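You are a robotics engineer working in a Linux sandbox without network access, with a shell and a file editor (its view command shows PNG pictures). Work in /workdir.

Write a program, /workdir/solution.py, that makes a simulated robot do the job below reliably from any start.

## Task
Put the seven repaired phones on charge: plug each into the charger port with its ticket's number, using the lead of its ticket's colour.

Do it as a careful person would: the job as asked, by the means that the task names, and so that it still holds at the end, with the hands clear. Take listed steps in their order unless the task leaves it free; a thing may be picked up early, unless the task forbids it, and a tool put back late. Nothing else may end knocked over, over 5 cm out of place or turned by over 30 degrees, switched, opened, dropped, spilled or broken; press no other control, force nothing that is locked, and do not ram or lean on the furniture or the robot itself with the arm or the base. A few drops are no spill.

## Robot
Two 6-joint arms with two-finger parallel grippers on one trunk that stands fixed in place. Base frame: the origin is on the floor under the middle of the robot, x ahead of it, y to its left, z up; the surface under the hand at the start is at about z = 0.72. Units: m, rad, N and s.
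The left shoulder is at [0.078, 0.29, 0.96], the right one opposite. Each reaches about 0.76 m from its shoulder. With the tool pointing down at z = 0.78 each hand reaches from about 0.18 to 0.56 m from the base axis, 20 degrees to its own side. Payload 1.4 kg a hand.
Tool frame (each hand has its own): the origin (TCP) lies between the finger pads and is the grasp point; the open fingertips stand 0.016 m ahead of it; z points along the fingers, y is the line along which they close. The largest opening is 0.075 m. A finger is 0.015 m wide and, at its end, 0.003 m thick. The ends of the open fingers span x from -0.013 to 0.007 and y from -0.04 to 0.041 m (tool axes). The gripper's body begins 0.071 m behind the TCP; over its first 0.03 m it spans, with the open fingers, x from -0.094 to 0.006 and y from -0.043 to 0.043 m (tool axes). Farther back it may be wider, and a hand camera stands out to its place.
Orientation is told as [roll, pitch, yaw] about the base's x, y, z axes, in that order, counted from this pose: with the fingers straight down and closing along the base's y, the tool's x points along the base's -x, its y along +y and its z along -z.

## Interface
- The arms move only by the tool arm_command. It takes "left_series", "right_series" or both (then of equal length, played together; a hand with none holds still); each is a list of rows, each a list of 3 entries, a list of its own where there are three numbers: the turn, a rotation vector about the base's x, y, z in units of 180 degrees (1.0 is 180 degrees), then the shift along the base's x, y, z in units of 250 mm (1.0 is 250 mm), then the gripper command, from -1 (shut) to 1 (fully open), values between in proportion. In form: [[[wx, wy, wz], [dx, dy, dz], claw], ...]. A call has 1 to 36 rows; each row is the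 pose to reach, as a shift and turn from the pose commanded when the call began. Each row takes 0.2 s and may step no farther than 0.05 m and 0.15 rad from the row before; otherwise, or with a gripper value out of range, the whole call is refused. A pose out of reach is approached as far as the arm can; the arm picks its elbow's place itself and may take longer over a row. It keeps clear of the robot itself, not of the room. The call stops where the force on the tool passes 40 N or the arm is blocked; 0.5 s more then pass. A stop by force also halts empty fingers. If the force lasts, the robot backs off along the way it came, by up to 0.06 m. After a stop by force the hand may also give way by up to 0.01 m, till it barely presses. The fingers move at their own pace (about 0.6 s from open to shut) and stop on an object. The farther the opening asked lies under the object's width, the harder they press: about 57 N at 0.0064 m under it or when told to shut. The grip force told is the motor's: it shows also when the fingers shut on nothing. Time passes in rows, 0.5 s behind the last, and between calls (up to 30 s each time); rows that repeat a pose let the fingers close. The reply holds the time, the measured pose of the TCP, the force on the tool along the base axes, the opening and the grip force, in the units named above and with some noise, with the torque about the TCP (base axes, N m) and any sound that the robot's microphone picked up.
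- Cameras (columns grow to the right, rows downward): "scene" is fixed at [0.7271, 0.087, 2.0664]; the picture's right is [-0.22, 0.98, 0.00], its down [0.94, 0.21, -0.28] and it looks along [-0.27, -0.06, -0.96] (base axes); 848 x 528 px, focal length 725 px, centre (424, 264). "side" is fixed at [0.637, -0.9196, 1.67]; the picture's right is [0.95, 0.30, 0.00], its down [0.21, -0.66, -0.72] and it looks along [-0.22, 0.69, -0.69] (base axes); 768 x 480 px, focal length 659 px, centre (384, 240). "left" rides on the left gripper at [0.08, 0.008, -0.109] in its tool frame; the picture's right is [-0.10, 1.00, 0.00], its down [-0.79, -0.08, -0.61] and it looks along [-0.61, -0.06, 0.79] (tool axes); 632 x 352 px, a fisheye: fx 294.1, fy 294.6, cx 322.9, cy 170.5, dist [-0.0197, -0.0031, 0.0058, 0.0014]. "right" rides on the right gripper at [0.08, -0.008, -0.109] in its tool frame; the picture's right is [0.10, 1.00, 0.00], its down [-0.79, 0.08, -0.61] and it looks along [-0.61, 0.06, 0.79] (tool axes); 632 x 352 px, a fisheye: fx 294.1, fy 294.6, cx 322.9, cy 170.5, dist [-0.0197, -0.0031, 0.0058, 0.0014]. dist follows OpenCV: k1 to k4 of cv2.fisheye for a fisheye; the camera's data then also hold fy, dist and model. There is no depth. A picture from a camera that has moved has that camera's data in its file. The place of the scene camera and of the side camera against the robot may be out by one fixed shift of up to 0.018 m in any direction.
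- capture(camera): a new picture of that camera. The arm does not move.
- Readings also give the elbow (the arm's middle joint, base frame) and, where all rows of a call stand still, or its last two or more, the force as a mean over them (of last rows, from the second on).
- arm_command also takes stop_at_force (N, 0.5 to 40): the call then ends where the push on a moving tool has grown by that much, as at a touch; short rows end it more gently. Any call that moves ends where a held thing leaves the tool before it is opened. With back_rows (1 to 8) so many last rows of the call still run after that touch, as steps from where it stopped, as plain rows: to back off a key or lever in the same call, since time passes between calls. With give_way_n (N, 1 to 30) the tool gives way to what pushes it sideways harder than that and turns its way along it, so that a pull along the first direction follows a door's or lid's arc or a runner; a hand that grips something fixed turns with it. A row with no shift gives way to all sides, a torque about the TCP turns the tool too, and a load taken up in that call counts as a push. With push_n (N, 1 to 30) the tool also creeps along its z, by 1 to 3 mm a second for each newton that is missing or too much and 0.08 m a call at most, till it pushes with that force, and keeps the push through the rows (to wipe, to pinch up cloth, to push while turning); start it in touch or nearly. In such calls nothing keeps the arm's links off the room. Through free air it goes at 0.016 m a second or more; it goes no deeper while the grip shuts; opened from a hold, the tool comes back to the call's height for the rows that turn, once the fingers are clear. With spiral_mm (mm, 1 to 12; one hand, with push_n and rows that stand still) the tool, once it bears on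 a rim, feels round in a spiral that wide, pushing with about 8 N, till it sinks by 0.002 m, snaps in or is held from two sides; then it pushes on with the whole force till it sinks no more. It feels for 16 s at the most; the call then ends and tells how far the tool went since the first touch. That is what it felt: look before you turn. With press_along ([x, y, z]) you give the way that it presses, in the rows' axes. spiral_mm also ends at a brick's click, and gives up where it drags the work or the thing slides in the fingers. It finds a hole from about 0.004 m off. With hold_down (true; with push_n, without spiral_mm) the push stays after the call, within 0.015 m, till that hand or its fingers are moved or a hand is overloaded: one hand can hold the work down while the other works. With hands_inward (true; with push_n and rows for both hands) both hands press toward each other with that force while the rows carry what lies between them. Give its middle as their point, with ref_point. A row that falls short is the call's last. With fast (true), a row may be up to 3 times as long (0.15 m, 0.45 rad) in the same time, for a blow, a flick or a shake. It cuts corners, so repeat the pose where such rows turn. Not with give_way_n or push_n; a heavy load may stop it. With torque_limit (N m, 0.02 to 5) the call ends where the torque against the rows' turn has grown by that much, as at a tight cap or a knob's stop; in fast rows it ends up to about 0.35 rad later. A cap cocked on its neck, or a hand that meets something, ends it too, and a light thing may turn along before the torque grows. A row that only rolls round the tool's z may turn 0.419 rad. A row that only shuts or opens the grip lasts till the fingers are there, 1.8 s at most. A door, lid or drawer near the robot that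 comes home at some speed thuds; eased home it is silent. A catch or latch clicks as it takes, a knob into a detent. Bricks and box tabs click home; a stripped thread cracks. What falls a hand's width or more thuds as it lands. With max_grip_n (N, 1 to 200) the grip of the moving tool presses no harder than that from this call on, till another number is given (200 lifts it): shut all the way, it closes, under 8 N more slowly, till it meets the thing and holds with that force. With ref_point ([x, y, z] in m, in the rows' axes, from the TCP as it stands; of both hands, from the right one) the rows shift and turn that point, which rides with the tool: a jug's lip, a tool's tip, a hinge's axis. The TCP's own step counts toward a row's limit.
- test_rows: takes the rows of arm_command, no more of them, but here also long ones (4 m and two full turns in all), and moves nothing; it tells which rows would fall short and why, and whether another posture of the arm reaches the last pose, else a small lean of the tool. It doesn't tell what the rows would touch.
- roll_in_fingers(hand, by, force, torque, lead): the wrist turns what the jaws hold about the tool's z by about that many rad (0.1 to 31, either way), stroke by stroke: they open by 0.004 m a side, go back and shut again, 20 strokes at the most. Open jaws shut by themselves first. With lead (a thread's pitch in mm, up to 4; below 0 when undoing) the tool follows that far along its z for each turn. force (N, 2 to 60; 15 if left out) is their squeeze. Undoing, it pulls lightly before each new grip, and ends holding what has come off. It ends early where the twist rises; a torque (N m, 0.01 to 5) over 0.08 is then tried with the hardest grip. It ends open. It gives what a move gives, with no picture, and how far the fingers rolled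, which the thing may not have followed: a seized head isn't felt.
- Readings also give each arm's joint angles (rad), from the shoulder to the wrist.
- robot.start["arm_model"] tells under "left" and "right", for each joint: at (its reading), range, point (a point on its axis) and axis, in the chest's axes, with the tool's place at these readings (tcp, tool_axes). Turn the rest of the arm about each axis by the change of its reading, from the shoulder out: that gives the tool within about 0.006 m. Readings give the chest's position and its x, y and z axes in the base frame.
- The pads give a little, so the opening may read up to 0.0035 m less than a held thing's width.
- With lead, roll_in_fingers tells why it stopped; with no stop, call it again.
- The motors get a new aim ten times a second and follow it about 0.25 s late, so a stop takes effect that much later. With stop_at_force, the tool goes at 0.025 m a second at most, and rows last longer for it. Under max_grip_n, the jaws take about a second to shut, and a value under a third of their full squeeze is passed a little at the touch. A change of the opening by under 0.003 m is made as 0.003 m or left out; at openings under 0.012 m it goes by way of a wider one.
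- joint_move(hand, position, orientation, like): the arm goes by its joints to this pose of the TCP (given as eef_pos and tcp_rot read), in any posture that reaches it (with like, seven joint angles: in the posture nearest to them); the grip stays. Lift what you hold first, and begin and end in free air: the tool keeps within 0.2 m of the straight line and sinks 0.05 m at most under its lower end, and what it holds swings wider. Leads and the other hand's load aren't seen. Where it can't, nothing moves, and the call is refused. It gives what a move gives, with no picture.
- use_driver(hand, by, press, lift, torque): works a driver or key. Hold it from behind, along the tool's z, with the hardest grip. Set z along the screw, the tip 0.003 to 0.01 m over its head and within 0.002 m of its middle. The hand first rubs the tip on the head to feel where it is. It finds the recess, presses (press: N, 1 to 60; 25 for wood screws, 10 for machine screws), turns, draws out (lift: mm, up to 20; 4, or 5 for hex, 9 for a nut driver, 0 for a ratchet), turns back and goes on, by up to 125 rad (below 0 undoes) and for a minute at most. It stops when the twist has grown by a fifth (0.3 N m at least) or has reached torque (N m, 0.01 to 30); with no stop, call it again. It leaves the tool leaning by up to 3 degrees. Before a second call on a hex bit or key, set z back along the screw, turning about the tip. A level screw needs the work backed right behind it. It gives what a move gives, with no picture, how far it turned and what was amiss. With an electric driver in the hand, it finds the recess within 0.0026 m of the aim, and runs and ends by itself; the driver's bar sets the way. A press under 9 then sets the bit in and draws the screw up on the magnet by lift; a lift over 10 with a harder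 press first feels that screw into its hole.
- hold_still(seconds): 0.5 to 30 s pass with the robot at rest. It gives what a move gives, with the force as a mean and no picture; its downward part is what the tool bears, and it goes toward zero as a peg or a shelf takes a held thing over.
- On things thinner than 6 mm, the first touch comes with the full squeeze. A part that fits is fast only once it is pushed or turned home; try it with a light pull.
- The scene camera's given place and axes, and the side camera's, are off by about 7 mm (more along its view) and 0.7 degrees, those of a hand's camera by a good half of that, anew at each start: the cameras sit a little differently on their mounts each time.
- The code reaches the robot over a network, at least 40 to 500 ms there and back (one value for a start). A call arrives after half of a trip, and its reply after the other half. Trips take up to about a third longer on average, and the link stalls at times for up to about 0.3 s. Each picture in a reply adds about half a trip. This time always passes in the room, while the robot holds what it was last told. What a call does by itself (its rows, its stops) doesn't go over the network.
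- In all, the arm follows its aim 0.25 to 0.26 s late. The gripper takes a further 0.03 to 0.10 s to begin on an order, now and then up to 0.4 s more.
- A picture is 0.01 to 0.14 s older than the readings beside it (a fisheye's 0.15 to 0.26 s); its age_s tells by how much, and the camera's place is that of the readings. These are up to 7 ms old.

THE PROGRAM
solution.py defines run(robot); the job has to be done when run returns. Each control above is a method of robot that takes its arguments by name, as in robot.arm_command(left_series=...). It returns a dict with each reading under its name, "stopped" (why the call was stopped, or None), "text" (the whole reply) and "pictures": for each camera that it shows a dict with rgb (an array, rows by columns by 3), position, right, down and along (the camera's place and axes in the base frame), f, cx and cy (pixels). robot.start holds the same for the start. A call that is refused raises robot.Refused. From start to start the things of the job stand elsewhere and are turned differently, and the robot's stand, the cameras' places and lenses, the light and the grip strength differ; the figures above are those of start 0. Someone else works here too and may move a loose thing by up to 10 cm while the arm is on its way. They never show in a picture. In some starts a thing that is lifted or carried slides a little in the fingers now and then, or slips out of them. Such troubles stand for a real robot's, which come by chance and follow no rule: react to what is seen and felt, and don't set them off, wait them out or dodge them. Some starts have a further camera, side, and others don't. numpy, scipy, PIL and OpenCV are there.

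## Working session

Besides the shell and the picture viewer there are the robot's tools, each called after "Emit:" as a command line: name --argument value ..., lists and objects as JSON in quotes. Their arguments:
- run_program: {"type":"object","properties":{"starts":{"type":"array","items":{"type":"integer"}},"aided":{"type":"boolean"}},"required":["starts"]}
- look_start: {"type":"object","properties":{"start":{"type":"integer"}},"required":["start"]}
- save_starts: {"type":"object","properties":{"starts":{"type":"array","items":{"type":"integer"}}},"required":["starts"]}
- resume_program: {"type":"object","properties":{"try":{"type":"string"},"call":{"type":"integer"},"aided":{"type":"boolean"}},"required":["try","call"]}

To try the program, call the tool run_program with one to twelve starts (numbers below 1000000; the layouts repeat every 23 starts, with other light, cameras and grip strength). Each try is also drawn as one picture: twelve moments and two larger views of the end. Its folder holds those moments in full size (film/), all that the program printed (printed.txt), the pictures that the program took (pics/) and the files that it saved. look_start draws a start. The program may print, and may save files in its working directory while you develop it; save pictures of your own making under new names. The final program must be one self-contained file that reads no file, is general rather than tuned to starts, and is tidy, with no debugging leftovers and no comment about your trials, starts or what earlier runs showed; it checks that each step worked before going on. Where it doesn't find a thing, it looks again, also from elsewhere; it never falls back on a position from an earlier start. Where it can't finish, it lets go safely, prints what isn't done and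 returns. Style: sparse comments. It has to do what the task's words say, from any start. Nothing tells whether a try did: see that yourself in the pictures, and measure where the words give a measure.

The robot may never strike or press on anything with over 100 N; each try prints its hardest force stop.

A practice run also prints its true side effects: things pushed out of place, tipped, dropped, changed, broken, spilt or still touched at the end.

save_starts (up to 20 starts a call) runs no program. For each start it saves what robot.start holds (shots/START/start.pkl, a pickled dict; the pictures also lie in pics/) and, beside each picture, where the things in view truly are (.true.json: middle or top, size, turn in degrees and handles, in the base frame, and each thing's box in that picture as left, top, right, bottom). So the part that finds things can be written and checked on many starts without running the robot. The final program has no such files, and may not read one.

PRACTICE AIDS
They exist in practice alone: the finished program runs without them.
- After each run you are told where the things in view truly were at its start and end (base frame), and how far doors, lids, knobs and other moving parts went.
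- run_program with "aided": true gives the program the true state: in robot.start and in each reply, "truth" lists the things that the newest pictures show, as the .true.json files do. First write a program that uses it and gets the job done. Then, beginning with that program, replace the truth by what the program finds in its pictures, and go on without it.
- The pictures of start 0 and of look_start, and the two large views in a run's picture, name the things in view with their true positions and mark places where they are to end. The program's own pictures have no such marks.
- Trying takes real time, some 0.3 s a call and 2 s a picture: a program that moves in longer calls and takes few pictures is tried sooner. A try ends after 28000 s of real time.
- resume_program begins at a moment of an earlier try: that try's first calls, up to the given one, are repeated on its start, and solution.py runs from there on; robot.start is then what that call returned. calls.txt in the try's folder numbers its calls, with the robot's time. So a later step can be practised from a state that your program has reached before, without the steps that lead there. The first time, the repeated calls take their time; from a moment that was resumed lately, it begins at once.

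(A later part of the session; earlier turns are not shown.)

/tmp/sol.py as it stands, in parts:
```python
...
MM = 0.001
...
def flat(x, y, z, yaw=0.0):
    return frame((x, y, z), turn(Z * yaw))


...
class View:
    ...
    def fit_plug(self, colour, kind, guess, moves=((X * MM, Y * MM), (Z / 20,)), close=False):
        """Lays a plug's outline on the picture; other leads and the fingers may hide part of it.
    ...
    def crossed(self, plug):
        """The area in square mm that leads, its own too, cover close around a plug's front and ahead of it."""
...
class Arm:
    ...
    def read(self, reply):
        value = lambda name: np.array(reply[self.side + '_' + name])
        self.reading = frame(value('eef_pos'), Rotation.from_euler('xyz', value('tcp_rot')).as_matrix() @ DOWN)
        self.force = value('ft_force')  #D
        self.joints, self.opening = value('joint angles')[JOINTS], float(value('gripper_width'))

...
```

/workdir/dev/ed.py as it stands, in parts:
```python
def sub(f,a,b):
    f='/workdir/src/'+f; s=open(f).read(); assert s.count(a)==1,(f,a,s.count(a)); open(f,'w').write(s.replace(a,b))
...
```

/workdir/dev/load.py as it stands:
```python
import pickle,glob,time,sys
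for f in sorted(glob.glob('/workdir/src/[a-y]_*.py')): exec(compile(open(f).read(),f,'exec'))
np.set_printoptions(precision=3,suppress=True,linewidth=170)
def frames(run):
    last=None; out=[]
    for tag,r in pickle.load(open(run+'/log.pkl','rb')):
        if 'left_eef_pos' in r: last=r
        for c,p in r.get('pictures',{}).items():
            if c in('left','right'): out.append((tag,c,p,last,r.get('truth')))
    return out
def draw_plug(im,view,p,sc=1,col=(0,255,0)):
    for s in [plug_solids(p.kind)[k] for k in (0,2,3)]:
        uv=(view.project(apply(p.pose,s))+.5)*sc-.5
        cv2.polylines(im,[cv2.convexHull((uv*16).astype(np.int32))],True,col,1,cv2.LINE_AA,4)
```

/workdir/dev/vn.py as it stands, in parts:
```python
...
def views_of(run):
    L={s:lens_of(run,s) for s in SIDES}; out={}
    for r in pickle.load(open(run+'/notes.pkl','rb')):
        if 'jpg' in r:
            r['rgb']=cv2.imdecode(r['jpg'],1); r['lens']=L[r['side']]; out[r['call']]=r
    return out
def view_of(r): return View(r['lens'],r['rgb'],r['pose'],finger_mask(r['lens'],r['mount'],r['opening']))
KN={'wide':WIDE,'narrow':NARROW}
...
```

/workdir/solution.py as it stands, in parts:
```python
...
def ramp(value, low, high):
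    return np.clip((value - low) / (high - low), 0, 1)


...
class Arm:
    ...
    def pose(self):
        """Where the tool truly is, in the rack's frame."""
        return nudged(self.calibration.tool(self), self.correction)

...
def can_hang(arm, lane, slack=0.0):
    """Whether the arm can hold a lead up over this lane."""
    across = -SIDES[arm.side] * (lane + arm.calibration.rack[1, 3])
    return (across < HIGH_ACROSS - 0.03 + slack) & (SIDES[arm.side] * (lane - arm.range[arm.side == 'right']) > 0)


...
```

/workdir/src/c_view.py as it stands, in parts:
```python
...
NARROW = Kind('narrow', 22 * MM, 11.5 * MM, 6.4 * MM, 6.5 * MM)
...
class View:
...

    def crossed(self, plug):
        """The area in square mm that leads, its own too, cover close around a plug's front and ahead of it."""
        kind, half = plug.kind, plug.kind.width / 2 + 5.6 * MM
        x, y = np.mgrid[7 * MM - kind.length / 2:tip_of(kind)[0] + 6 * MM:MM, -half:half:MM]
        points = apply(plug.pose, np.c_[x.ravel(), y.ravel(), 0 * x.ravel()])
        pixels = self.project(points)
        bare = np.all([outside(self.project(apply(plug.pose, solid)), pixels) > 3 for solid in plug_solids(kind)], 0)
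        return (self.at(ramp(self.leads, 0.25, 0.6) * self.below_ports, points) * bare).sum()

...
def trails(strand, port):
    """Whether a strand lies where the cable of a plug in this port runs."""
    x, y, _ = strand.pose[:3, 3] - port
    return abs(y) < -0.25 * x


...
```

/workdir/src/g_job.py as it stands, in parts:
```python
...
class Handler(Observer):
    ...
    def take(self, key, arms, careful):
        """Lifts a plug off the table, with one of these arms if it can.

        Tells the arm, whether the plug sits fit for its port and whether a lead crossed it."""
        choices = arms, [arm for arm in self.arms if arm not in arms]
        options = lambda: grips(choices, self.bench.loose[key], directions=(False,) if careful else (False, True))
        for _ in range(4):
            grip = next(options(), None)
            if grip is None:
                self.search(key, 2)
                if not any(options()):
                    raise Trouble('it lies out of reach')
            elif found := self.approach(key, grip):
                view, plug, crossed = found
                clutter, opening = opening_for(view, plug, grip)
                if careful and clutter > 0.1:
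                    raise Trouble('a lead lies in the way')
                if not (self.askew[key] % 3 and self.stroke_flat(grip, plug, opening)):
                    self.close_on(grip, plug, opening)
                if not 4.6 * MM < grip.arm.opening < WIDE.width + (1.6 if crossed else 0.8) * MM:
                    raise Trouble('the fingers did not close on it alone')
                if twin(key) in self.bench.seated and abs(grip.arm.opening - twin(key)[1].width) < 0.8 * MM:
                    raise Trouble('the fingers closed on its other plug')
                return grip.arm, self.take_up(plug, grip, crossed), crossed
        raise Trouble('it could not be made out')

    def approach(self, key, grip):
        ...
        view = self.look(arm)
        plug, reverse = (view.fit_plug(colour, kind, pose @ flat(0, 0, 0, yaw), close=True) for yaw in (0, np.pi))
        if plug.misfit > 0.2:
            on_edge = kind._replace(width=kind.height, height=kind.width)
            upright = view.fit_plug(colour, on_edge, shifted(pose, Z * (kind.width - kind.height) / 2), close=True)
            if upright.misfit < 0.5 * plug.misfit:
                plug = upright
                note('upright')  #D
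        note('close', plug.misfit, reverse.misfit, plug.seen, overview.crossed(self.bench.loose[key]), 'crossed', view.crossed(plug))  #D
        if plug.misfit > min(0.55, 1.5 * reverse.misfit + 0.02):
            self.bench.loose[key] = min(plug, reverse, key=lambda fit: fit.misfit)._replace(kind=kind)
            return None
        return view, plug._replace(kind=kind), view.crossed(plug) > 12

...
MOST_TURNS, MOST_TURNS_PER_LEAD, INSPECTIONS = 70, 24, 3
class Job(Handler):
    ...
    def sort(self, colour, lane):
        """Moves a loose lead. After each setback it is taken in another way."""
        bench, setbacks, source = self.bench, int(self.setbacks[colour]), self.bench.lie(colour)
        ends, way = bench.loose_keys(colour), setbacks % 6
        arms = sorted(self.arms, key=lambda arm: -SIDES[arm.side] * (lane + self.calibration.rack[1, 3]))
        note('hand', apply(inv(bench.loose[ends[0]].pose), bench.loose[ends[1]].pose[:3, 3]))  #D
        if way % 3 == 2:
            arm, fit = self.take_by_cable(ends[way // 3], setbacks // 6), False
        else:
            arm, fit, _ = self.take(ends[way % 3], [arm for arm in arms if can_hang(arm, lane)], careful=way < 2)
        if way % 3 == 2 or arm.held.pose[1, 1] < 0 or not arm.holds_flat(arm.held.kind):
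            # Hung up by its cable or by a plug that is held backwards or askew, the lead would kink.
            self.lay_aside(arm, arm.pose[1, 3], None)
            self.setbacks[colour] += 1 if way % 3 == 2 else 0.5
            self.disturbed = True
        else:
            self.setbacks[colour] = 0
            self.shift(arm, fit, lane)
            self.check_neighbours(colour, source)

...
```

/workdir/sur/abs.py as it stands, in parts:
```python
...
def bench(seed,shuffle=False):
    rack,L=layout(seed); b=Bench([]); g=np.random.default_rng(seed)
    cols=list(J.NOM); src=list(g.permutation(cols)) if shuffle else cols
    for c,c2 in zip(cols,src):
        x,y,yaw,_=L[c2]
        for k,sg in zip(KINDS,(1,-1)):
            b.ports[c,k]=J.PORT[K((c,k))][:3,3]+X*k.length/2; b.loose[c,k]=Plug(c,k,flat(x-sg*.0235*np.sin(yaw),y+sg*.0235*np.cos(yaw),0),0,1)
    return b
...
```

View /workdir/v/a.png

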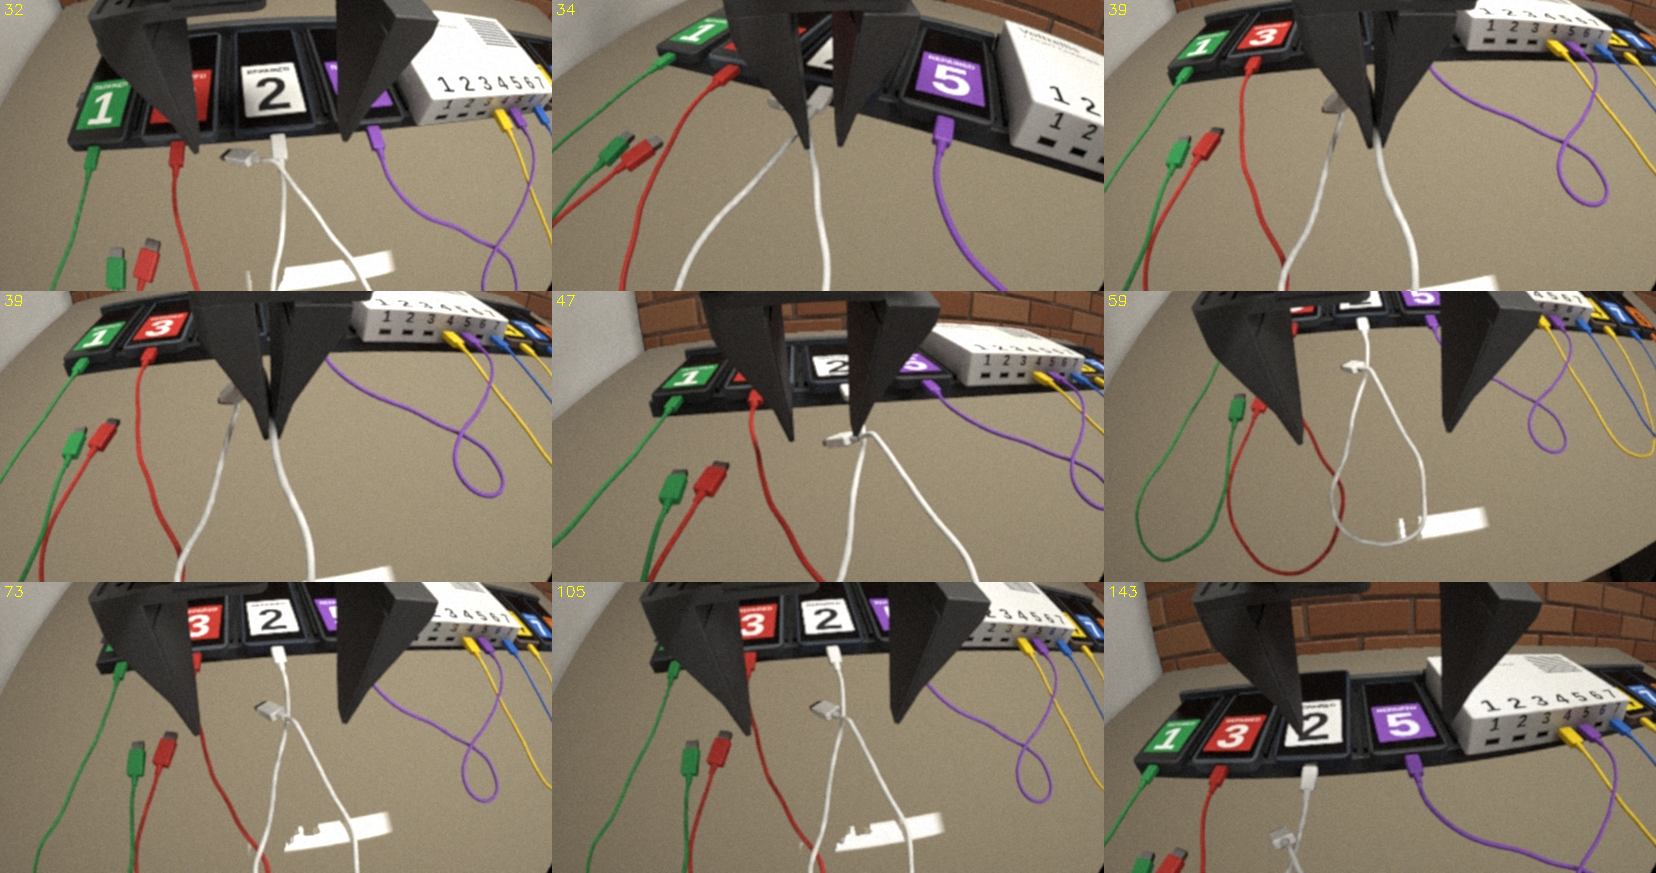

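```bash
cd /workdir && cat > dev/own.py <<'EOF'
import sys,glob,re
exec(open('/workdir/dev/vn.py').read().split("if __name__")[0])
for run in sorted(glob.glob('runs/0[23][0-9]_*')):
    if run<'runs/029' or run[5:8] in('031','032','034','038','039'): continue
    try: L=open(run+'/notes.txt').read().splitlines()
    except FileNotFoundError: continue
    V=None; last={}; 
    for i,l in enumerate(L):
        w=l.split()
        if '#### turn' in l: lane=w[4]
        if '== pick' in l: key=(w[3],w[4])
        m=re.match(r'(\d+) plug (\w+) (\w+) \[\s*(\S+)\s+(\S+?)\s*\]mm (\S+)',l)
        if m: last[m[2],m[3]]=(float(m[4])*MM,float(m[5])*MM,np.radians(float(m[6])))
        if w[1]=='close' and float(w[-1])>12 and lane!='None':
            V=V or views_of(run); v=view_of(V[int(w[0])]); k=KN[key[1]]; x,y,a=last[key]
            p=v.fit_plug(key[0],k,flat(x,y,k.height/2,a),close=True)
            tot=v.crossed(p); v.leads=v.share[key[0]]; own=v.crossed(p)
            rest=[]
            for n in L[i+1:]:
                if '#### turn' in n: break
                t=n.split()
                if t[1]=='!!': rest.append('!'+' '.join(t[5:])[:30])
                elif t[1] in('unseen','put'): rest.append(t[1])
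                elif t[1]=='landed': rest.append('L')
                elif 'snap' in n or 'thud' in n: rest.append(t[-1])
                elif t[1]=='==' and t[2]=='dragged': rest.append('drag')
            if not(rest and 'lead lies' in rest[0]): print(run[5:],w[0],key[0][0],key[1][0],'own %d other %d'%(own,tot-own),' '.join(rest))
EOF
timeout 570 python3 dev/own.py
```

```text
029_start69 150 g w own 6 other 18 !the fingers did not close on i
029_start69 159 w n own 0 other 12 L snap
029_start69 189 p n own 0 other 16 put drag
029_start76 189 y w own 54 other 0 put
030_start103 227 b w own 0 other 39 put
030_start104 115 b n own 0 other 21 put
030_start106 94 w n own 46 other 0 put
030_start94 344 w n own 64 other 0 !the right arm was stopped on i put
033_start112 179 g n own 108 other 0 put
033_start115 276 g n own 0 other 16 put
033_start115 315 g n own 0 other 71 !another lead has fallen into i put
033_start122 133 w n own 38 other 0 put drag
035_start121 249 r w own 69 other 0 put
035_start124 103 g w own 0 other 137 put
035_start126 211 b n own 0 other 44 put
035_start127 220 b n own 0 other 25 L snap
035_start129 243 b n own 0 other 23 L snap
036_start135 124 g w own 64 other 0 put
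036_start141 261 b n own 34 other 0 unseen L !it slid in the fingers put
036_start141 330 b n own 21 other 0 unseen unseen !its other end does not come do put
036_start144 248 r w own 94 other 0 put
037_start1012 177 w n own 13 other 18 L L L L snap drag
037_start1014 119 w n own 0 other 20 put
037_start1019 182 y w own 59 other 0 put
037_start1021 454 p n own 0 other 41 L snap
```

```bash
cd /workdir && cat > /tmp/e3.py <<'EOF'
exec(open('dev/ed.py').read())
sub('c_view.py','''    """Whether a strand lies where the cable of a plug in this port runs."""
    x, y, _ = strand.pose[:3, 3] - port
    return abs(y) < -0.25 * x
''','''    """Whether a strand lies close to a plug in this port, or where its cable runs."""
    x, y, _ = strand.pose[:3, 3] - port
    return np.hypot(x, y) < 0.045 or abs(y) < -0.25 * x
''')
sub('c_view.py','''    def crossed(self, plug):
        """The area in square mm that leads, its own too, cover close around a plug's front and ahead of it."""
''','''    def crossed(self, plug, leads):
        """The area in square mm that these leads cover close around a plug's front and ahead of it."""
''')
sub('c_view.py',"ramp(self.leads, 0.25, 0.6) * self.below_ports, points) * bare","ramp(leads, 0.25, 0.6) * self.below_ports, points) * bare")
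sub('g_job.py',"overview.crossed(self.bench.loose[key]), 'crossed', view.crossed(plug))","view.crossed(plug, view.share[colour]), 'crossed', view.crossed(plug, view.leads))")
sub('g_job.py',"view.crossed(plug) > 12","view.crossed(plug, view.leads) > 12")
sub('g_job.py',"""                if careful and clutter > 0.1:
""","""                looped = crossed and key[1] is NARROW and view.crossed(plug, view.share[key[0]]) > 8
                if careful and (clutter > 0.1 or looped):
""")
sub('g_job.py',"""            arm, fit, _ = self.take(ends[way % 3], [arm for arm in arms if can_hang(arm, lane)], careful=way < 2)
""","""            careful = way < 2 and self.turns[colour] < MOST_TURNS_PER_LEAD / 2
            arm, fit, _ = self.take(ends[way % 3], [arm for arm in arms if can_hang(arm, lane)], careful)
""")
EOF
python3 /tmp/e3.py && dev/build.sh && python3 dev/lint.py; grep -n 'crossed(' solution.py | cut -c1-150; tail -3 solution.py | cut -c1-80; grep -n "def run" solution.py
```

```text
built
unused: []
unused defs: ['__getattr__']
529:    def crossed(self, plug, leads):
1499:                looped = crossed and key[1] is NARROW and view.crossed(plug, view.share[key[0]]) > 8
1539:        note('close', plug.misfit, reverse.misfit, plug.seen, view.crossed(plug, view.share[colour]), 'crossed', view.crossed(plug, view.leads)) 
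1543:        return view, plug._replace(kind=kind), view.crossed(plug, view.leads) > 12
    except SystemError as e: print(e)
    finally:
        open('notes.txt','w').write('\n'.join(r['line'] for r in _LOG)+'\n'); _p
555:def runs_into(strand, plug):
1218:    def run(self):
1993:def run(robot):
2024:def run(robot):
```

Emit:
run_program --starts '[2001,2004,2010,2012,2013,2014,2015,2016,2017,2019,2020,2021]'

```text
start 2001: the program ran to its end; ended at 2533 s after 900 calls; force stops 0; side effects: charge blue lead a is still touched; picture: runs/040_start2001/film.png
truly, at the start (base frame, m): green lead middle [0.288, 0.076, 0.723]; wide green plug middle [0.422, 0.114, 0.724], turned -84.0 degrees; narrow green plug middle [0.404, 0.071, 0.723], turned -79.0 degrees; red lead middle [0.22, 0.374, 0.722]; wide red plug middle [0.358, 0.35, 0.724], turned -112.0 degrees; narrow red plug middle [0.318, 0.309, 0.724], turned -98.0 degrees; white lead middle [0.3, -0.048, 0.723]; wide white plug middle [0.419, -0.081, 0.724], turned -115.0 degrees; narrow white plug middle [0.407, -0.126, 0.723], turned -119.0 degrees; purple lead middle [0.265, -0.359, 0.722]; wide purple plug middle [0.383, -0.308, 0.724], turned -77.0 degrees; narrow purple plug middle [0.394, -0.355, 0.723], turned -77.0 degrees; yellow lead middle [0.309, -0.175, 0.722]; wide yellow plug middle [0.438, -0.183, 0.724], turned -104.0 degrees; narrow yellow plug middle [0.426, -0.229, 0.723], turned -104.0 degrees; blue lead middle [0.286, 0.268, 0.723]
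truly, at the end (base frame, m): green lead middle [0.318, 0.333, 0.729]; wide green plug middle [0.391, 0.312, 0.724], turned 112.0 degrees; narrow green plug middle [0.479, 0.34, 0.746], turned 90.0 degrees; red lead middle [0.319, 0.257, 0.725]; wide red plug middle [0.393, 0.284, 0.724], turned -106.0 degrees; narrow red plug middle [0.479, 0.258, 0.746], turned -90.0 degrees; white lead middle [0.333, 0.212, 0.727]; wide white plug middle [0.396, 0.208, 0.725], turned -129.0 degrees; narrow white plug middle [0.479, 0.176, 0.746], turned 90.0 degrees; purple lead middle [0.379, -0.001, 0.735]; wide purple plug middle [0.479, -0.091, 0.753], turned -90.0 degrees; narrow purple plug middle [0.479, 0.094, 0.746], turned -90.0 degrees; yellow lead middle [0.356, -0.146, 0.732]; wide yellow plug middle [0.479, -0.063, 0.753], turned -90.0 degrees; narrow yellow plug middle [0.479, -0.22, 0.746], turned -90.0 degrees; blue lead middle [0.327, -0.323, 0.74]
call cap
real 2588 s

start 2004: the program ran to its end; ended at 1284 s after 497 calls; force stops 0; side effects: none; picture: runs/040_start2004/film.png
truly, at the start (base frame, m): green lead middle [0.246, 0.122, 0.724]; wide green plug middle [0.379, 0.13, 0.724], turned -88.0 degrees; narrow green plug middle [0.365, 0.086, 0.723], turned -98.0 degrees; red lead middle [0.196, 0.37, 0.722]; wide red plug middle [0.323, 0.343, 0.724], turned -113.0 degrees; narrow red plug middle [0.304, 0.299, 0.723], turned -113.0 degrees; white lead middle [0.211, -0.098, 0.723]; wide white plug middle [0.343, -0.079, 0.724], turned -90.0 degrees; narrow white plug middle [0.332, -0.125, 0.723], turned -96.0 degrees; purple lead middle [0.263, -0.416, 0.722]; wide purple plug middle [0.385, -0.373, 0.724],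 turned -81.0 degrees; narrow purple plug middle [0.392, -0.421, 0.723], turned -81.0 degrees; yellow lead middle [0.21, -0.186, 0.723]; wide yellow plug middle [0.337, -0.19, 0.724], turned -100.0 degrees; narrow yellow plug middle [0.329, -0.237, 0.723], turned -100.0 degrees; blue lead middle [0.256, 0.146, 0.723]
truly, at the end (base frame, m): green lead middle [0.343, 0.18, 0.746]; wide green plug middle [0.429, 0.021, 0.753], turned -90.0 degrees; narrow green plug middle [0.429, 0.34, 0.746], turned -90.0 degrees; red lead middle [0.346, 0.111, 0.747]; wide red plug middle [0.429, -0.035, 0.753], turned -90.0 degrees; narrow red plug middle [0.429, 0.258, 0.746], turned -90.0 degrees; white lead middle [0.329, 0.086, 0.733]; wide white plug middle [0.429, -0.007, 0.753], turned -90.0 degrees; narrow white plug middle [0.429, 0.176, 0.746], turned -90.0 degrees; purple lead middle [0.329, 0.0, 0.735]; wide purple plug middle [0.428, -0.091, 0.753], turned -90.0 degrees; narrow purple plug middle [0.429, 0.094, 0.746], turned -90.0 degrees; yellow lead middle [0.306, -0.145, 0.732]; wide yellow plug middle [0.428, -0.063, 0.753], turned -90.0 degrees; narrow yellow plug middle [0.429, -0.22, 0.746], turned -90.0 degrees; blue lead middle [0.306, -0.23, 0.733]
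real 1431 s

start 2010: the program ran to its end; ended at 1765 s after 714 calls; force stops 0; side effects: none; picture: runs/040_start2010/film.png
truly, at the start (base frame, m): green lead middle [0.234, 0.104, 0.723]; wide green plug middle [0.342, 0.154, 0.725], turned -90.0 degrees; narrow green plug middle [0.371, 0.108, 0.724], turned -76.0 degrees; red lead middle [0.185, 0.407, 0.722]; wide red plug middle [0.314, 0.407, 0.724], turned -101.0 degrees; narrow red plug middle [0.305, 0.359, 0.723], turned -101.0 degrees; white lead middle [0.255, -0.158, 0.722]; wide white plug middle [0.361, -0.085, 0.724], turned -67.0 degrees; narrow white plug middle [0.38, -0.129, 0.723], turned -67.0 degrees; purple lead middle [0.253, -0.28, 0.723]; wide purple plug middle [0.379, -0.251, 0.724], turned -86.0 degrees; narrow purple plug middle [0.38, -0.299, 0.723], turned -90.0 degrees; yellow lead middle [0.239, -0.227, 0.724]; wide yellow plug middle [0.364, -0.174, 0.724], turned -72.0 degrees; narrow yellow plug middle [0.361, -0.222, 0.723], turned -81.0 degrees; blue lead middle [0.24, 0.183, 0.723]
truly, at the end (base frame, m): green lead middle [0.343, 0.23, 0.746]; wide green plug middle [0.429, 0.071, 0.753], turned -90.0 degrees; narrow green plug middle [0.429, 0.39, 0.746], turned -90.0 degrees; red lead middle [0.346, 0.16, 0.748]; wide red plug middle [0.429, 0.015, 0.753], turned -90.0 degrees; narrow red plug middle [0.429, 0.308, 0.746], turned -90.0 degrees; white lead middle [0.329, 0.136, 0.734]; wide white plug middle [0.429, 0.043, 0.753], turned -90.0 degrees; narrow white plug middle [0.428, 0.225, 0.746], turned -88.0 degrees; purple lead middle [0.307, 0.052, 0.734]; wide purple plug middle [0.428, -0.041, 0.753], turned 90.0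 degrees; narrow purple plug middle [0.429, 0.144, 0.746], turned 90.0 degrees; yellow lead middle [0.305, -0.096, 0.732]; wide yellow plug middle [0.428, -0.013, 0.753], turned -90.0 degrees; narrow yellow plug middle [0.429, -0.17, 0.746], turned -90.0 degrees; blue lead middle [0.317, -0.187, 0.751]
real 1943 s

start 2012: the program ran to its end; ended at 1697 s after 744 calls; force stops 0; side effects: none; picture: runs/040_start2012/film.png
truly, at the start (base frame, m): green lead middle [0.333, 0.106, 0.724]; wide green plug middle [0.459, 0.097, 0.724], turned -107.0 degrees; narrow green plug middle [0.451, 0.048, 0.723], turned -105.0 degrees; red lead middle [0.307, 0.245, 0.722]; wide red plug middle [0.406, 0.328, 0.724], turned -60.0 degrees; narrow red plug middle [0.43, 0.286, 0.723], turned -60.0 degrees; white lead middle [0.368, -0.052, 0.723]; wide white plug middle [0.495, -0.097, 0.724], turned -120.0 degrees; narrow white plug middle [0.461, -0.133, 0.724], turned -118.0 degrees; purple lead middle [0.33, -0.365, 0.722]; wide purple plug middle [0.459, -0.369, 0.724], turned -102.0 degrees; narrow purple plug middle [0.449, -0.416, 0.723], turned -102.0 degrees; yellow lead middle [0.349, -0.199, 0.722]; wide yellow plug middle [0.477, -0.209, 0.724], turned -105.0 degrees; narrow yellow plug middle [0.465, -0.256, 0.723], turned -106.0 degrees; blue lead middle [0.292, 0.124, 0.723]
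truly, at the end (base frame, m): green lead middle [0.466, 0.178, 0.749]; wide green plug middle [0.528, 0.021, 0.753], turned 90.0 degrees; narrow green plug middle [0.529, 0.339, 0.746], turned 92.0 degrees; red lead middle [0.445, 0.112, 0.751]; wide red plug middle [0.528, -0.035, 0.753], turned -90.0 degrees; narrow red plug middle [0.523, 0.26, 0.746], turned -94.0 degrees; white lead middle [0.433, 0.082, 0.732]; wide white plug middle [0.528, -0.007, 0.753], turned -91.0 degrees; narrow white plug middle [0.528, 0.176, 0.746], turned -90.0 degrees; purple lead middle [0.43, -0.001, 0.733]; wide purple plug middle [0.528, -0.091, 0.753], turned -90.0 degrees; narrow purple plug middle [0.529, 0.094, 0.746], turned -90.0 degrees; yellow lead middle [0.406, -0.146, 0.732]; wide yellow plug middle [0.528, -0.063, 0.753], turned -90.0 degrees; narrow yellow plug middle [0.529, -0.22, 0.746], turned -90.0 degrees; blue lead middle [0.406, -0.23, 0.733]
real 1950 s

start 2013: the program ran to its end; ended at 1138 s after 468 calls; force stops 0; side effects: none; picture: runs/040_start2013/film.png
truly, at the start (base frame, m): green lead middle [0.265, 0.123, 0.722]; wide green plug middle [0.389, 0.087, 0.724], turned -117.0 degrees; narrow green plug middle [0.367, 0.045, 0.723], turned -117.0 degrees; red lead middle [0.229, 0.337, 0.722]; wide red plug middle [0.358, 0.329, 0.724], turned -104.0 degrees; narrow red plug middle [0.346, 0.282, 0.723], turned -104.0 degrees; white lead middle [0.218, -0.205, 0.723]; wide white plug middle [0.342, -0.168, 0.724], turned -84.0 degrees; narrow white plug middle [0.346, -0.216, 0.723], turned -84.0 degrees; purple lead middle [0.166, -0.355, 0.721]; wide purple plug middle [0.295, -0.358, 0.724], turned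 -102.0 degrees; narrow purple plug middle [0.285, -0.405, 0.723], turned -102.0 degrees; yellow lead middle [0.247, -0.286, 0.723]; wide yellow plug middle [0.375, -0.303, 0.724], turned -108.0 degrees; narrow yellow plug middle [0.36, -0.348, 0.723], turned -109.0 degrees; blue lead middle [0.179, 0.203, 0.722]
truly, at the end (base frame, m): green lead middle [0.343, 0.13, 0.746]; wide green plug middle [0.429, -0.029, 0.753], turned -90.0 degrees; narrow green plug middle [0.429, 0.29, 0.746], turned -90.0 degrees; red lead middle [0.347, 0.06, 0.747]; wide red plug middle [0.428, -0.085, 0.752], turned -90.0 degrees; narrow red plug middle [0.429, 0.208, 0.746], turned -90.0 degrees; white lead middle [0.329, 0.035, 0.734]; wide white plug middle [0.428, -0.057, 0.753], turned -90.0 degrees; narrow white plug middle [0.429, 0.126, 0.746], turned -90.0 degrees; purple lead middle [0.329, -0.05, 0.735]; wide purple plug middle [0.428, -0.141, 0.753], turned -90.0 degrees; narrow purple plug middle [0.429, 0.044, 0.746], turned -90.0 degrees; yellow lead middle [0.306, -0.196, 0.732]; wide yellow plug middle [0.428, -0.113, 0.753], turned -90.0 degrees; narrow yellow plug middle [0.429, -0.27, 0.746], turned -90.0 degrees; blue lead middle [0.306, -0.279, 0.733]
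real 1346 s

start 2014: the program ran to its end; ended at 1266 s after 498 calls; force stops 0; side effects: none; picture: runs/040_start2014/film.png
truly, at the start (base frame, m): green lead middle [0.327, 0.081, 0.723]; wide green plug middle [0.439, 0.148, 0.724], turned -74.0 degrees; narrow green plug middle [0.453, 0.102, 0.723], turned -73.0 degrees; red lead middle [0.284, 0.26, 0.722]; wide red plug middle [0.386, 0.338, 0.724], turned -63.0 degrees; narrow red plug middle [0.408, 0.296, 0.723], turned -63.0 degrees; white lead middle [0.367, -0.148, 0.722]; wide white plug middle [0.49, -0.108, 0.724], turned -83.0 degrees; narrow white plug middle [0.496, -0.156, 0.723], turned -83.0 degrees; purple lead middle [0.328, -0.293, 0.723]; wide purple plug middle [0.454, -0.321, 0.724], turned -110.0 degrees; narrow purple plug middle [0.436, -0.364, 0.723], turned -114.0 degrees; yellow lead middle [0.372, -0.252, 0.723]; wide yellow plug middle [0.494, -0.206, 0.724], turned -80.0 degrees; narrow yellow plug middle [0.499, -0.251, 0.723], turned -84.0 degrees; blue lead middle [0.371, 0.276, 0.724]
truly, at the end (base frame, m): green lead middle [0.442, 0.18, 0.746]; wide green plug middle [0.529, 0.021, 0.753], turned -90.0 degrees; narrow green plug middle [0.529, 0.34, 0.746], turned -90.0 degrees; red lead middle [0.446, 0.11, 0.747]; wide red plug middle [0.528, -0.035, 0.753], turned -90.0 degrees; narrow red plug middle [0.529, 0.258, 0.746], turned -90.0 degrees; white lead middle [0.429, 0.085, 0.734]; wide white plug middle [0.528, -0.007, 0.753], turned -91.0 degrees; narrow white plug middle [0.529, 0.176, 0.746], turned -90.0 degrees; purple lead middle [0.429, -0.001, 0.735]; wide purple plug middle [0.528, -0.091, 0.753], turned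 -91.0 degrees; narrow purple plug middle [0.529, 0.094, 0.746], turned -90.0 degrees; yellow lead middle [0.424, -0.137, 0.733]; wide yellow plug middle [0.528, -0.063, 0.753], turned 90.0 degrees; narrow yellow plug middle [0.529, -0.22, 0.746], turned 89.0 degrees; blue lead middle [0.407, -0.223, 0.732]
real 1489 s

start 2015: the program ran to its end; ended at 1268 s after 521 calls; force stops 0; side effects: none; picture: runs/040_start2015/film.png
truly, at the start (base frame, m): green lead middle [0.352, 0.051, 0.722]; wide green plug middle [0.48, 0.046, 0.724], turned -103.0 degrees; narrow green plug middle [0.472, -0.001, 0.723], turned -103.0 degrees; red lead middle [0.377, 0.259, 0.722]; wide red plug middle [0.497, 0.213, 0.724], turned -122.0 degrees; narrow red plug middle [0.472, 0.172, 0.723], turned -122.0 degrees; white lead middle [0.308, -0.184, 0.723]; wide white plug middle [0.415, -0.205, 0.724], turned -117.0 degrees; narrow white plug middle [0.439, -0.245, 0.723], turned -111.0 degrees; purple lead middle [0.357, -0.549, 0.722]; wide purple plug middle [0.455, -0.465, 0.724], turned -60.0 degrees; narrow purple plug middle [0.479, -0.507, 0.723], turned -60.0 degrees; yellow lead middle [0.331, -0.331, 0.722]; wide yellow plug middle [0.459, -0.311, 0.724], turned -92.0 degrees; narrow yellow plug middle [0.457, -0.359, 0.723], turned -92.0 degrees; blue lead middle [0.27, 0.125, 0.722]
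truly, at the end (base frame, m): green lead middle [0.441, 0.083, 0.744]; wide green plug middle [0.529, -0.079, 0.753], turned -90.0 degrees; narrow green plug middle [0.529, 0.24, 0.746], turned -90.0 degrees; red lead middle [0.433, 0.014, 0.748]; wide red plug middle [0.529, -0.135, 0.753], turned -90.0 degrees; narrow red plug middle [0.529, 0.158, 0.746], turned -90.0 degrees; white lead middle [0.407, -0.019, 0.733]; wide white plug middle [0.528, -0.107, 0.753], turned 90.0 degrees; narrow white plug middle [0.529, 0.076, 0.746], turned 90.0 degrees; purple lead middle [0.429, -0.101, 0.735]; wide purple plug middle [0.528, -0.191, 0.753], turned -90.0 degrees; narrow purple plug middle [0.529, -0.006, 0.746], turned -90.0 degrees; yellow lead middle [0.405, -0.246, 0.732]; wide yellow plug middle [0.527, -0.164, 0.753], turned -88.0 degrees; narrow yellow plug middle [0.529, -0.32, 0.746], turned -90.0 degrees; blue lead middle [0.406, -0.329, 0.733]
real 1482 s

start 2016: the program ran to its end; ended at 1122 s after 448 calls; force stops 0; side effects: none; picture: runs/040_start2016/film.png
truly, at the start (base frame, m): green lead middle [0.36, 0.104, 0.722]; wide green plug middle [0.486, 0.14, 0.724], turned -91.0 degrees; narrow green plug middle [0.485, 0.092, 0.723], turned -91.0 degrees; red lead middle [0.225, 0.299, 0.716]; wide red plug middle [0.351, 0.32, 0.724], turned -92.0 degrees; narrow red plug middle [0.35, 0.272, 0.723], turned -92.0 degrees; white lead middle [0.345, -0.172, 0.722]; wide white plug middle [0.466, -0.127, 0.724], turned -80.0 degrees; narrow white plug middle [0.474, -0.174, 0.723], turned -80.0 degrees; purple lead middle [0.309, -0.385, 0.722]; wide purple plug middle [0.415, -0.312, 0.724], turned -66.0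 degrees; narrow purple plug middle [0.435, -0.355, 0.723], turned -66.0 degrees; yellow lead middle [0.377, -0.29, 0.724]; wide yellow plug middle [0.482, -0.216, 0.724], turned -65.0 degrees; narrow yellow plug middle [0.502, -0.26, 0.723], turned -66.0 degrees; blue lead middle [0.274, 0.184, 0.722]
truly, at the end (base frame, m): green lead middle [0.444, 0.18, 0.746]; wide green plug middle [0.529, 0.021, 0.753], turned -90.0 degrees; narrow green plug middle [0.529, 0.34, 0.746], turned -90.0 degrees; red lead middle [0.446, 0.11, 0.747]; wide red plug middle [0.528, -0.035, 0.753], turned -90.0 degrees; narrow red plug middle [0.529, 0.258, 0.746], turned -90.0 degrees; white lead middle [0.429, 0.086, 0.734]; wide white plug middle [0.528, -0.007, 0.753], turned -91.0 degrees; narrow white plug middle [0.529, 0.176, 0.746], turned -90.0 degrees; purple lead middle [0.429, 0.0, 0.735]; wide purple plug middle [0.528, -0.091, 0.753], turned -90.0 degrees; narrow purple plug middle [0.529, 0.094, 0.746], turned -90.0 degrees; yellow lead middle [0.405, -0.146, 0.733]; wide yellow plug middle [0.528, -0.063, 0.753], turned -90.0 degrees; narrow yellow plug middle [0.528, -0.22, 0.746], turned -90.0 degrees; blue lead middle [0.405, -0.23, 0.733]
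real 1335 s

start 2017: the program ran to its end; ended at 1011 s after 404 calls; force stops 0; side effects: none; picture: runs/040_start2017/film.png
truly, at the start (base frame, m): green lead middle [0.289, 0.127, 0.722]; wide green plug middle [0.403, 0.186, 0.724], turned -73.0 degrees; narrow green plug middle [0.417, 0.14, 0.723], turned -73.0 degrees; red lead middle [0.308, 0.329, 0.722]; wide red plug middle [0.421, 0.378, 0.724], turned -67.0 degrees; narrow red plug middle [0.44, 0.334, 0.723], turned -67.0 degrees; white lead middle [0.273, -0.003, 0.722]; wide white plug middle [0.397, -0.035, 0.724], turned -115.0 degrees; narrow white plug middle [0.379, -0.078, 0.723], turned -112.0 degrees; purple lead middle [0.297, -0.333, 0.722]; wide purple plug middle [0.425, -0.33, 0.724], turned -95.0 degrees; narrow purple plug middle [0.42, -0.378, 0.723], turned -101.0 degrees; yellow lead middle [0.272, -0.241, 0.723]; wide yellow plug middle [0.387, -0.18, 0.724], turned -71.0 degrees; narrow yellow plug middle [0.399, -0.228, 0.723], turned -73.0 degrees; blue lead middle [0.233, 0.231, 0.722]
truly, at the end (base frame, m): green lead middle [0.394, 0.23, 0.746]; wide green plug middle [0.479, 0.071, 0.753], turned -90.0 degrees; narrow green plug middle [0.479, 0.39, 0.746], turned -90.0 degrees; red lead middle [0.394, 0.159, 0.748]; wide red plug middle [0.478, 0.015, 0.753], turned -90.0 degrees; narrow red plug middle [0.479, 0.308, 0.746], turned -90.0 degrees; white lead middle [0.379, 0.135, 0.734]; wide white plug middle [0.478, 0.043, 0.753], turned -90.0 degrees; narrow white plug middle [0.479, 0.226, 0.746], turned -90.0 degrees; purple lead middle [0.379, 0.05, 0.735]; wide purple plug middle [0.478, -0.041, 0.753], turned -90.0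 degrees; narrow purple plug middle [0.479, 0.144, 0.746], turned -90.0 degrees; yellow lead middle [0.356, -0.096, 0.732]; wide yellow plug middle [0.478, -0.013, 0.753], turned -90.0 degrees; narrow yellow plug middle [0.479, -0.17, 0.746], turned -90.0 degrees; blue lead middle [0.355, -0.18, 0.733]
real 1198 s

start 2019: the program ran to its end; ended at 1134 s after 482 calls; force stops 0; side effects: none; picture: runs/040_start2019/film.png
truly, at the start (base frame, m): green lead middle [0.185, 0.019, 0.722]; wide green plug middle [0.311, -0.006, 0.724], turned -112.0 degrees; narrow green plug middle [0.294, -0.051, 0.723], turned -112.0 degrees; red lead middle [0.257, 0.251, 0.722]; wide red plug middle [0.386, 0.248, 0.724], turned -102.0 degrees; narrow red plug middle [0.376, 0.201, 0.723], turned -102.0 degrees; white lead middle [0.224, -0.29, 0.723]; wide white plug middle [0.343, -0.239, 0.724], turned -81.0 degrees; narrow white plug middle [0.352, -0.284, 0.723], turned -83.0 degrees; purple lead middle [0.217, -0.51, 0.722]; wide purple plug middle [0.332, -0.45, 0.724], turned -73.0 degrees; narrow purple plug middle [0.346, -0.496, 0.723], turned -73.0 degrees; yellow lead middle [0.23, -0.338, 0.723]; wide yellow plug middle [0.354, -0.349, 0.724], turned -105.0 degrees; narrow yellow plug middle [0.351, -0.387, 0.723], turned -104.0 degrees; blue lead middle [0.243, 0.149, 0.722]
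truly, at the end (base frame, m): green lead middle [0.343, 0.08, 0.746]; wide green plug middle [0.429, -0.079, 0.753], turned -90.0 degrees; narrow green plug middle [0.429, 0.24, 0.746], turned -90.0 degrees; red lead middle [0.345, 0.01, 0.749]; wide red plug middle [0.428, -0.135, 0.754], turned -90.0 degrees; narrow red plug middle [0.429, 0.158, 0.746], turned -90.0 degrees; white lead middle [0.328, -0.013, 0.735]; wide white plug middle [0.429, -0.107, 0.753], turned 90.0 degrees; narrow white plug middle [0.429, 0.076, 0.746], turned 90.0 degrees; purple lead middle [0.329, -0.1, 0.734]; wide purple plug middle [0.428, -0.191, 0.753], turned -90.0 degrees; narrow purple plug middle [0.429, -0.006, 0.746], turned -90.0 degrees; yellow lead middle [0.306, -0.246, 0.732]; wide yellow plug middle [0.428, -0.163, 0.753], turned -90.0 degrees; narrow yellow plug middle [0.429, -0.32, 0.746], turned -90.0 degrees; blue lead middle [0.305, -0.329, 0.733]
real 1340 s

start 2020: the program ran to its end; ended at 1084 s after 423 calls; force stops 0; side effects: none; picture: runs/040_start2020/film.png
truly, at the start (base frame, m): green lead middle [0.327, 0.133, 0.722]; wide green plug middle [0.443, 0.189, 0.724], turned -75.0 degrees; narrow green plug middle [0.456, 0.143, 0.723], turned -75.0 degrees; red lead middle [0.277, 0.421, 0.722]; wide red plug middle [0.406, 0.428, 0.724], turned -98.0 degrees; narrow red plug middle [0.4, 0.38, 0.723], turned -98.0 degrees; white lead middle [0.316, -0.108, 0.722]; wide white plug middle [0.438, -0.065, 0.724], turned -81.0 degrees; narrow white plug middle [0.445, -0.113, 0.723], turned -81.0 degrees; purple lead middle [0.309, -0.382, 0.722]; wide purple plug middle [0.423, -0.322, 0.724], turned -73.0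 degrees; narrow purple plug middle [0.438, -0.368, 0.723], turned -73.0 degrees; yellow lead middle [0.312, -0.227, 0.722]; wide yellow plug middle [0.441, -0.22, 0.724], turned -98.0 degrees; narrow yellow plug middle [0.435, -0.268, 0.723], turned -98.0 degrees; blue lead middle [0.317, 0.325, 0.722]
truly, at the end (base frame, m): green lead middle [0.393, 0.23, 0.746]; wide green plug middle [0.479, 0.071, 0.753], turned -90.0 degrees; narrow green plug middle [0.479, 0.39, 0.746], turned -90.0 degrees; red lead middle [0.396, 0.16, 0.748]; wide red plug middle [0.479, 0.015, 0.753], turned -90.0 degrees; narrow red plug middle [0.479, 0.308, 0.746], turned -90.0 degrees; white lead middle [0.379, 0.135, 0.734]; wide white plug middle [0.478, 0.043, 0.753], turned -90.0 degrees; narrow white plug middle [0.479, 0.226, 0.746], turned -90.0 degrees; purple lead middle [0.379, 0.05, 0.735]; wide purple plug middle [0.478, -0.041, 0.753], turned -90.0 degrees; narrow purple plug middle [0.479, 0.144, 0.746], turned -90.0 degrees; yellow lead middle [0.356, -0.097, 0.732]; wide yellow plug middle [0.478, -0.013, 0.753], turned -90.0 degrees; narrow yellow plug middle [0.479, -0.17, 0.746], turned -90.0 degrees; blue lead middle [0.356, -0.18, 0.733]
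real 1244 s

start 2021: the program ran to its end; ended at 1174 s after 454 calls; force stops 0; side effects: none; picture: runs/040_start2021/film.png
truly, at the start (base frame, m): green lead middle [0.297, 0.209, 0.723]; wide green plug middle [0.416, 0.208, 0.724], turned -103.0 degrees; narrow green plug middle [0.427, 0.165, 0.723], turned -100.0 degrees; red lead middle [0.381, 0.34, 0.723]; wide red plug middle [0.484, 0.419, 0.724], turned -63.0 degrees; narrow red plug middle [0.503, 0.377, 0.723], turned -68.0 degrees; white lead middle [0.366, -0.016, 0.722]; wide white plug middle [0.495, -0.021, 0.724], turned -103.0 degrees; narrow white plug middle [0.485, -0.068, 0.723], turned -103.0 degrees; purple lead middle [0.344, -0.312, 0.722]; wide purple plug middle [0.467, -0.271, 0.724], turned -83.0 degrees; narrow purple plug middle [0.474, -0.319, 0.723], turned -83.0 degrees; yellow lead middle [0.376, -0.151, 0.722]; wide yellow plug middle [0.501, -0.116, 0.724], turned -85.0 degrees; narrow yellow plug middle [0.505, -0.164, 0.723], turned -85.0 degrees; blue lead middle [0.35, 0.278, 0.723]
truly, at the end (base frame, m): green lead middle [0.43, 0.281, 0.735]; wide green plug middle [0.529, 0.121, 0.753], turned 90.0 degrees; narrow green plug middle [0.529, 0.44, 0.746], turned 90.0 degrees; red lead middle [0.444, 0.209, 0.749]; wide red plug middle [0.528, 0.065, 0.753], turned -90.0 degrees; narrow red plug middle [0.529, 0.358, 0.746], turned -90.0 degrees; white lead middle [0.429, 0.186, 0.734]; wide white plug middle [0.528, 0.093, 0.753], turned -90.0 degrees; narrow white plug middle [0.529, 0.276, 0.746], turned -90.0 degrees; purple lead middle [0.429, 0.1, 0.735]; wide purple plug middle [0.528, 0.009, 0.753], turned -90.0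 degrees; narrow purple plug middle [0.529, 0.194, 0.746], turned -90.0 degrees; yellow lead middle [0.405, -0.046, 0.732]; wide yellow plug middle [0.528, 0.037, 0.753], turned -90.0 degrees; narrow yellow plug middle [0.529, -0.12, 0.746], turned -90.0 degrees; blue lead middle [0.406, -0.13, 0.733]
real 1369 s
```

```bash
cd /workdir && for s in 2001 2010 2012; do python3 dev/sm.py runs/040_start$s | cut -c1-2600; done; grep -E ' seat |unseated' runs/040_start2012/notes.txt | grep red | cut -c1-120;  grep -E ' seat |unseated' runs/040_start2010/notes.txt | grep -E 'blue|orange' | cut -c1-120
```

```text
# runs/040_start2001 | 26 O@-40m nrX!WAY | 32 O@-40m wr>-8,-38 DRAG-W | 76 B@17 nl>-8,15 DRAG-R | 119 R@34 nl[19].+ | 141 G@42 nrX!WAY | 148 G@42 wr!WAY | 154 W@26 nlX!WAY | 161 G@42m 164:CABLE-Gn>-14,-15 | 199 W@4 wrX!WAY | 205 W@4m 207:CABLE-Wn>-8,-3 | 242 W@26 nlt28(lost) nl(unseen)(unseen)!its other end does not come down beside it>-8,24 | 293 B@5 nr>-8,3 | 315 W@26 nlX!WAY | 321 W@26!REACH | 323 W@26m 325:CABLE-Wn>-13,19 | 359 W@26m nl nl nlX<thud>[30](astray)(astray)!NOGO>-8,22 | 420 W@26m nlL12t28 nlX!WAY | 431 W@26m wl wl>-8,28 | 465 W@26m nlL12t-28 nlL0t-28SS>-11,24 | 491 G@17 nrX>-8,15 DRAG-O | 535 G@42 nl[53c][-29][-27][-23].+ | 571 W@26 nlS>-6,24 | 600 W@26 nl nlS>-13,24 | 625 W@26 nl nlS>-10,22 | 649 W@26 nl nlS>-8,20 | 673 W@26 nl nlS[51][40][29].(STOP707  the arm was blocked; the comm)(astray)..+ | 718 P@17 nr>-8,15 DRAG-O | 763 O@-30m nr[69c][-22].+ | 790 Y@-14 nr[27].+ | 811 B@-22 nr[37].+ | 835 P@18 nl[18].+ | 856 Y wr.+ | 874 P wr.+ | 891 B wr END 898
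# runs/040_start2010 | 26 O@-40 nr>-8,-42 DRAG-G | 69 R@34 nlt-19[28].+ | 91 G@42 nl[28].+ DRAG-B | 135 W@26 nlt-9[19].+ | 160 Y@-14 nr!LANE>-7,-7 | 203 B@9!REACH | 205 B@9 wl wl wl wl!UNCLEAR | 222 B@9 225:CABLE-Bn!CALONE | 231 B@9!REACH | 233 B@9 wl wl wl wl!UNCLEAR | 250 B@9 252:CABLE-Bw>-6,18 | 286 P@2 nr>-8,0 DRAG-Y | 329 O@-30 nr[19].+ | 350 Y@-14m nr[38].+ | 371 B@-22!REACH | 373 B@-22 wrL0(lost)(lost)(lost)!the right arm cannot reach there>-9,13 | 419 B@-22!REACH | 421 B@-22 wr>-6,-19 DRAG-P | 464 P@18 nl[45][40c][-31].+ | 494 B@-22 nr[49][37][27][29].+ | 528 Y wr.+ | 545 P wr.+ | 562 B wr.+ | 579 W wl...(STOP601  the arm was blocked; the comm)(astray)......!NOGO>-8,28 | 628 W wlS.+ | 648 O wrt-9.+ | 666 R wl.+ | 684 G wl.+ END 713
# runs/040_start2012 | 26 R@34 nl[27].+ | 50 P@-40 nr>-8,-42 | 70 O@-30 nr[33].+ DRAG-W | 115 G@42 nlX(unseen)(unseen)!its other end does not come down beside it>-7,46 | 162 Y@-14 nr[21].+ | 183 B@2 nl<thud>>-8,0 DRAG-W | 229 W@26 nl(unseen)[20].+ DRAG-G | 278 B@-22 nr[37].+ | 299 P@2 nr>-8,-1 | 319 G@42m nl(unseen)(unseen)!its other end does not come down beside it>-6,41 | 377 P@18 nl[9][27].+ | 402 G@42!REACH | 408 G@42 410:CABLE-Gn>-9,41 | 455 G@42 nl[40].+ | 477 Y wr.+ | 495 P wr wrt9.+ | 514 B wr.+ | 531 W!REACH | 534 W!REACH | 536 W 538:CABLE-Ww!CALONE | 544 W!REACH | 546 W!REACH | 548 W 550:CABLE-Ww>-8,28 | 563 W wl wl wl>-6,28 | 585 W wl wl wl wl>-8,26 | 607 W wl wl wl wlXS>-10,27 | 632 W wl wlSSS>-8,28 | 655 W wlS.+ | 676 O wr.+ | 694 R wl.+ | 712 G wl.+ END 743
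736 seat red wide [0.6 0.  0. ]mm 0.01915 0.9932
741 seat red narrow [-4.7  0.   0. ]mm 0.201 0.9765
743 seat red narrow [-2.8  0.   0. ]mm 0.1734 0.9761
704 seat orange narrow [1. 0. 0.]mm 0.04577 0.9954
704 seat blue narrow [2.4 0.  0. ]mm 0.03639 0.9936
706 seat blue wide [1.4 0.  0. ]mm 0.01765 0.9921
706 seat orange wide [0.7 0.  0. ]mm 0.02262 0.9996
```

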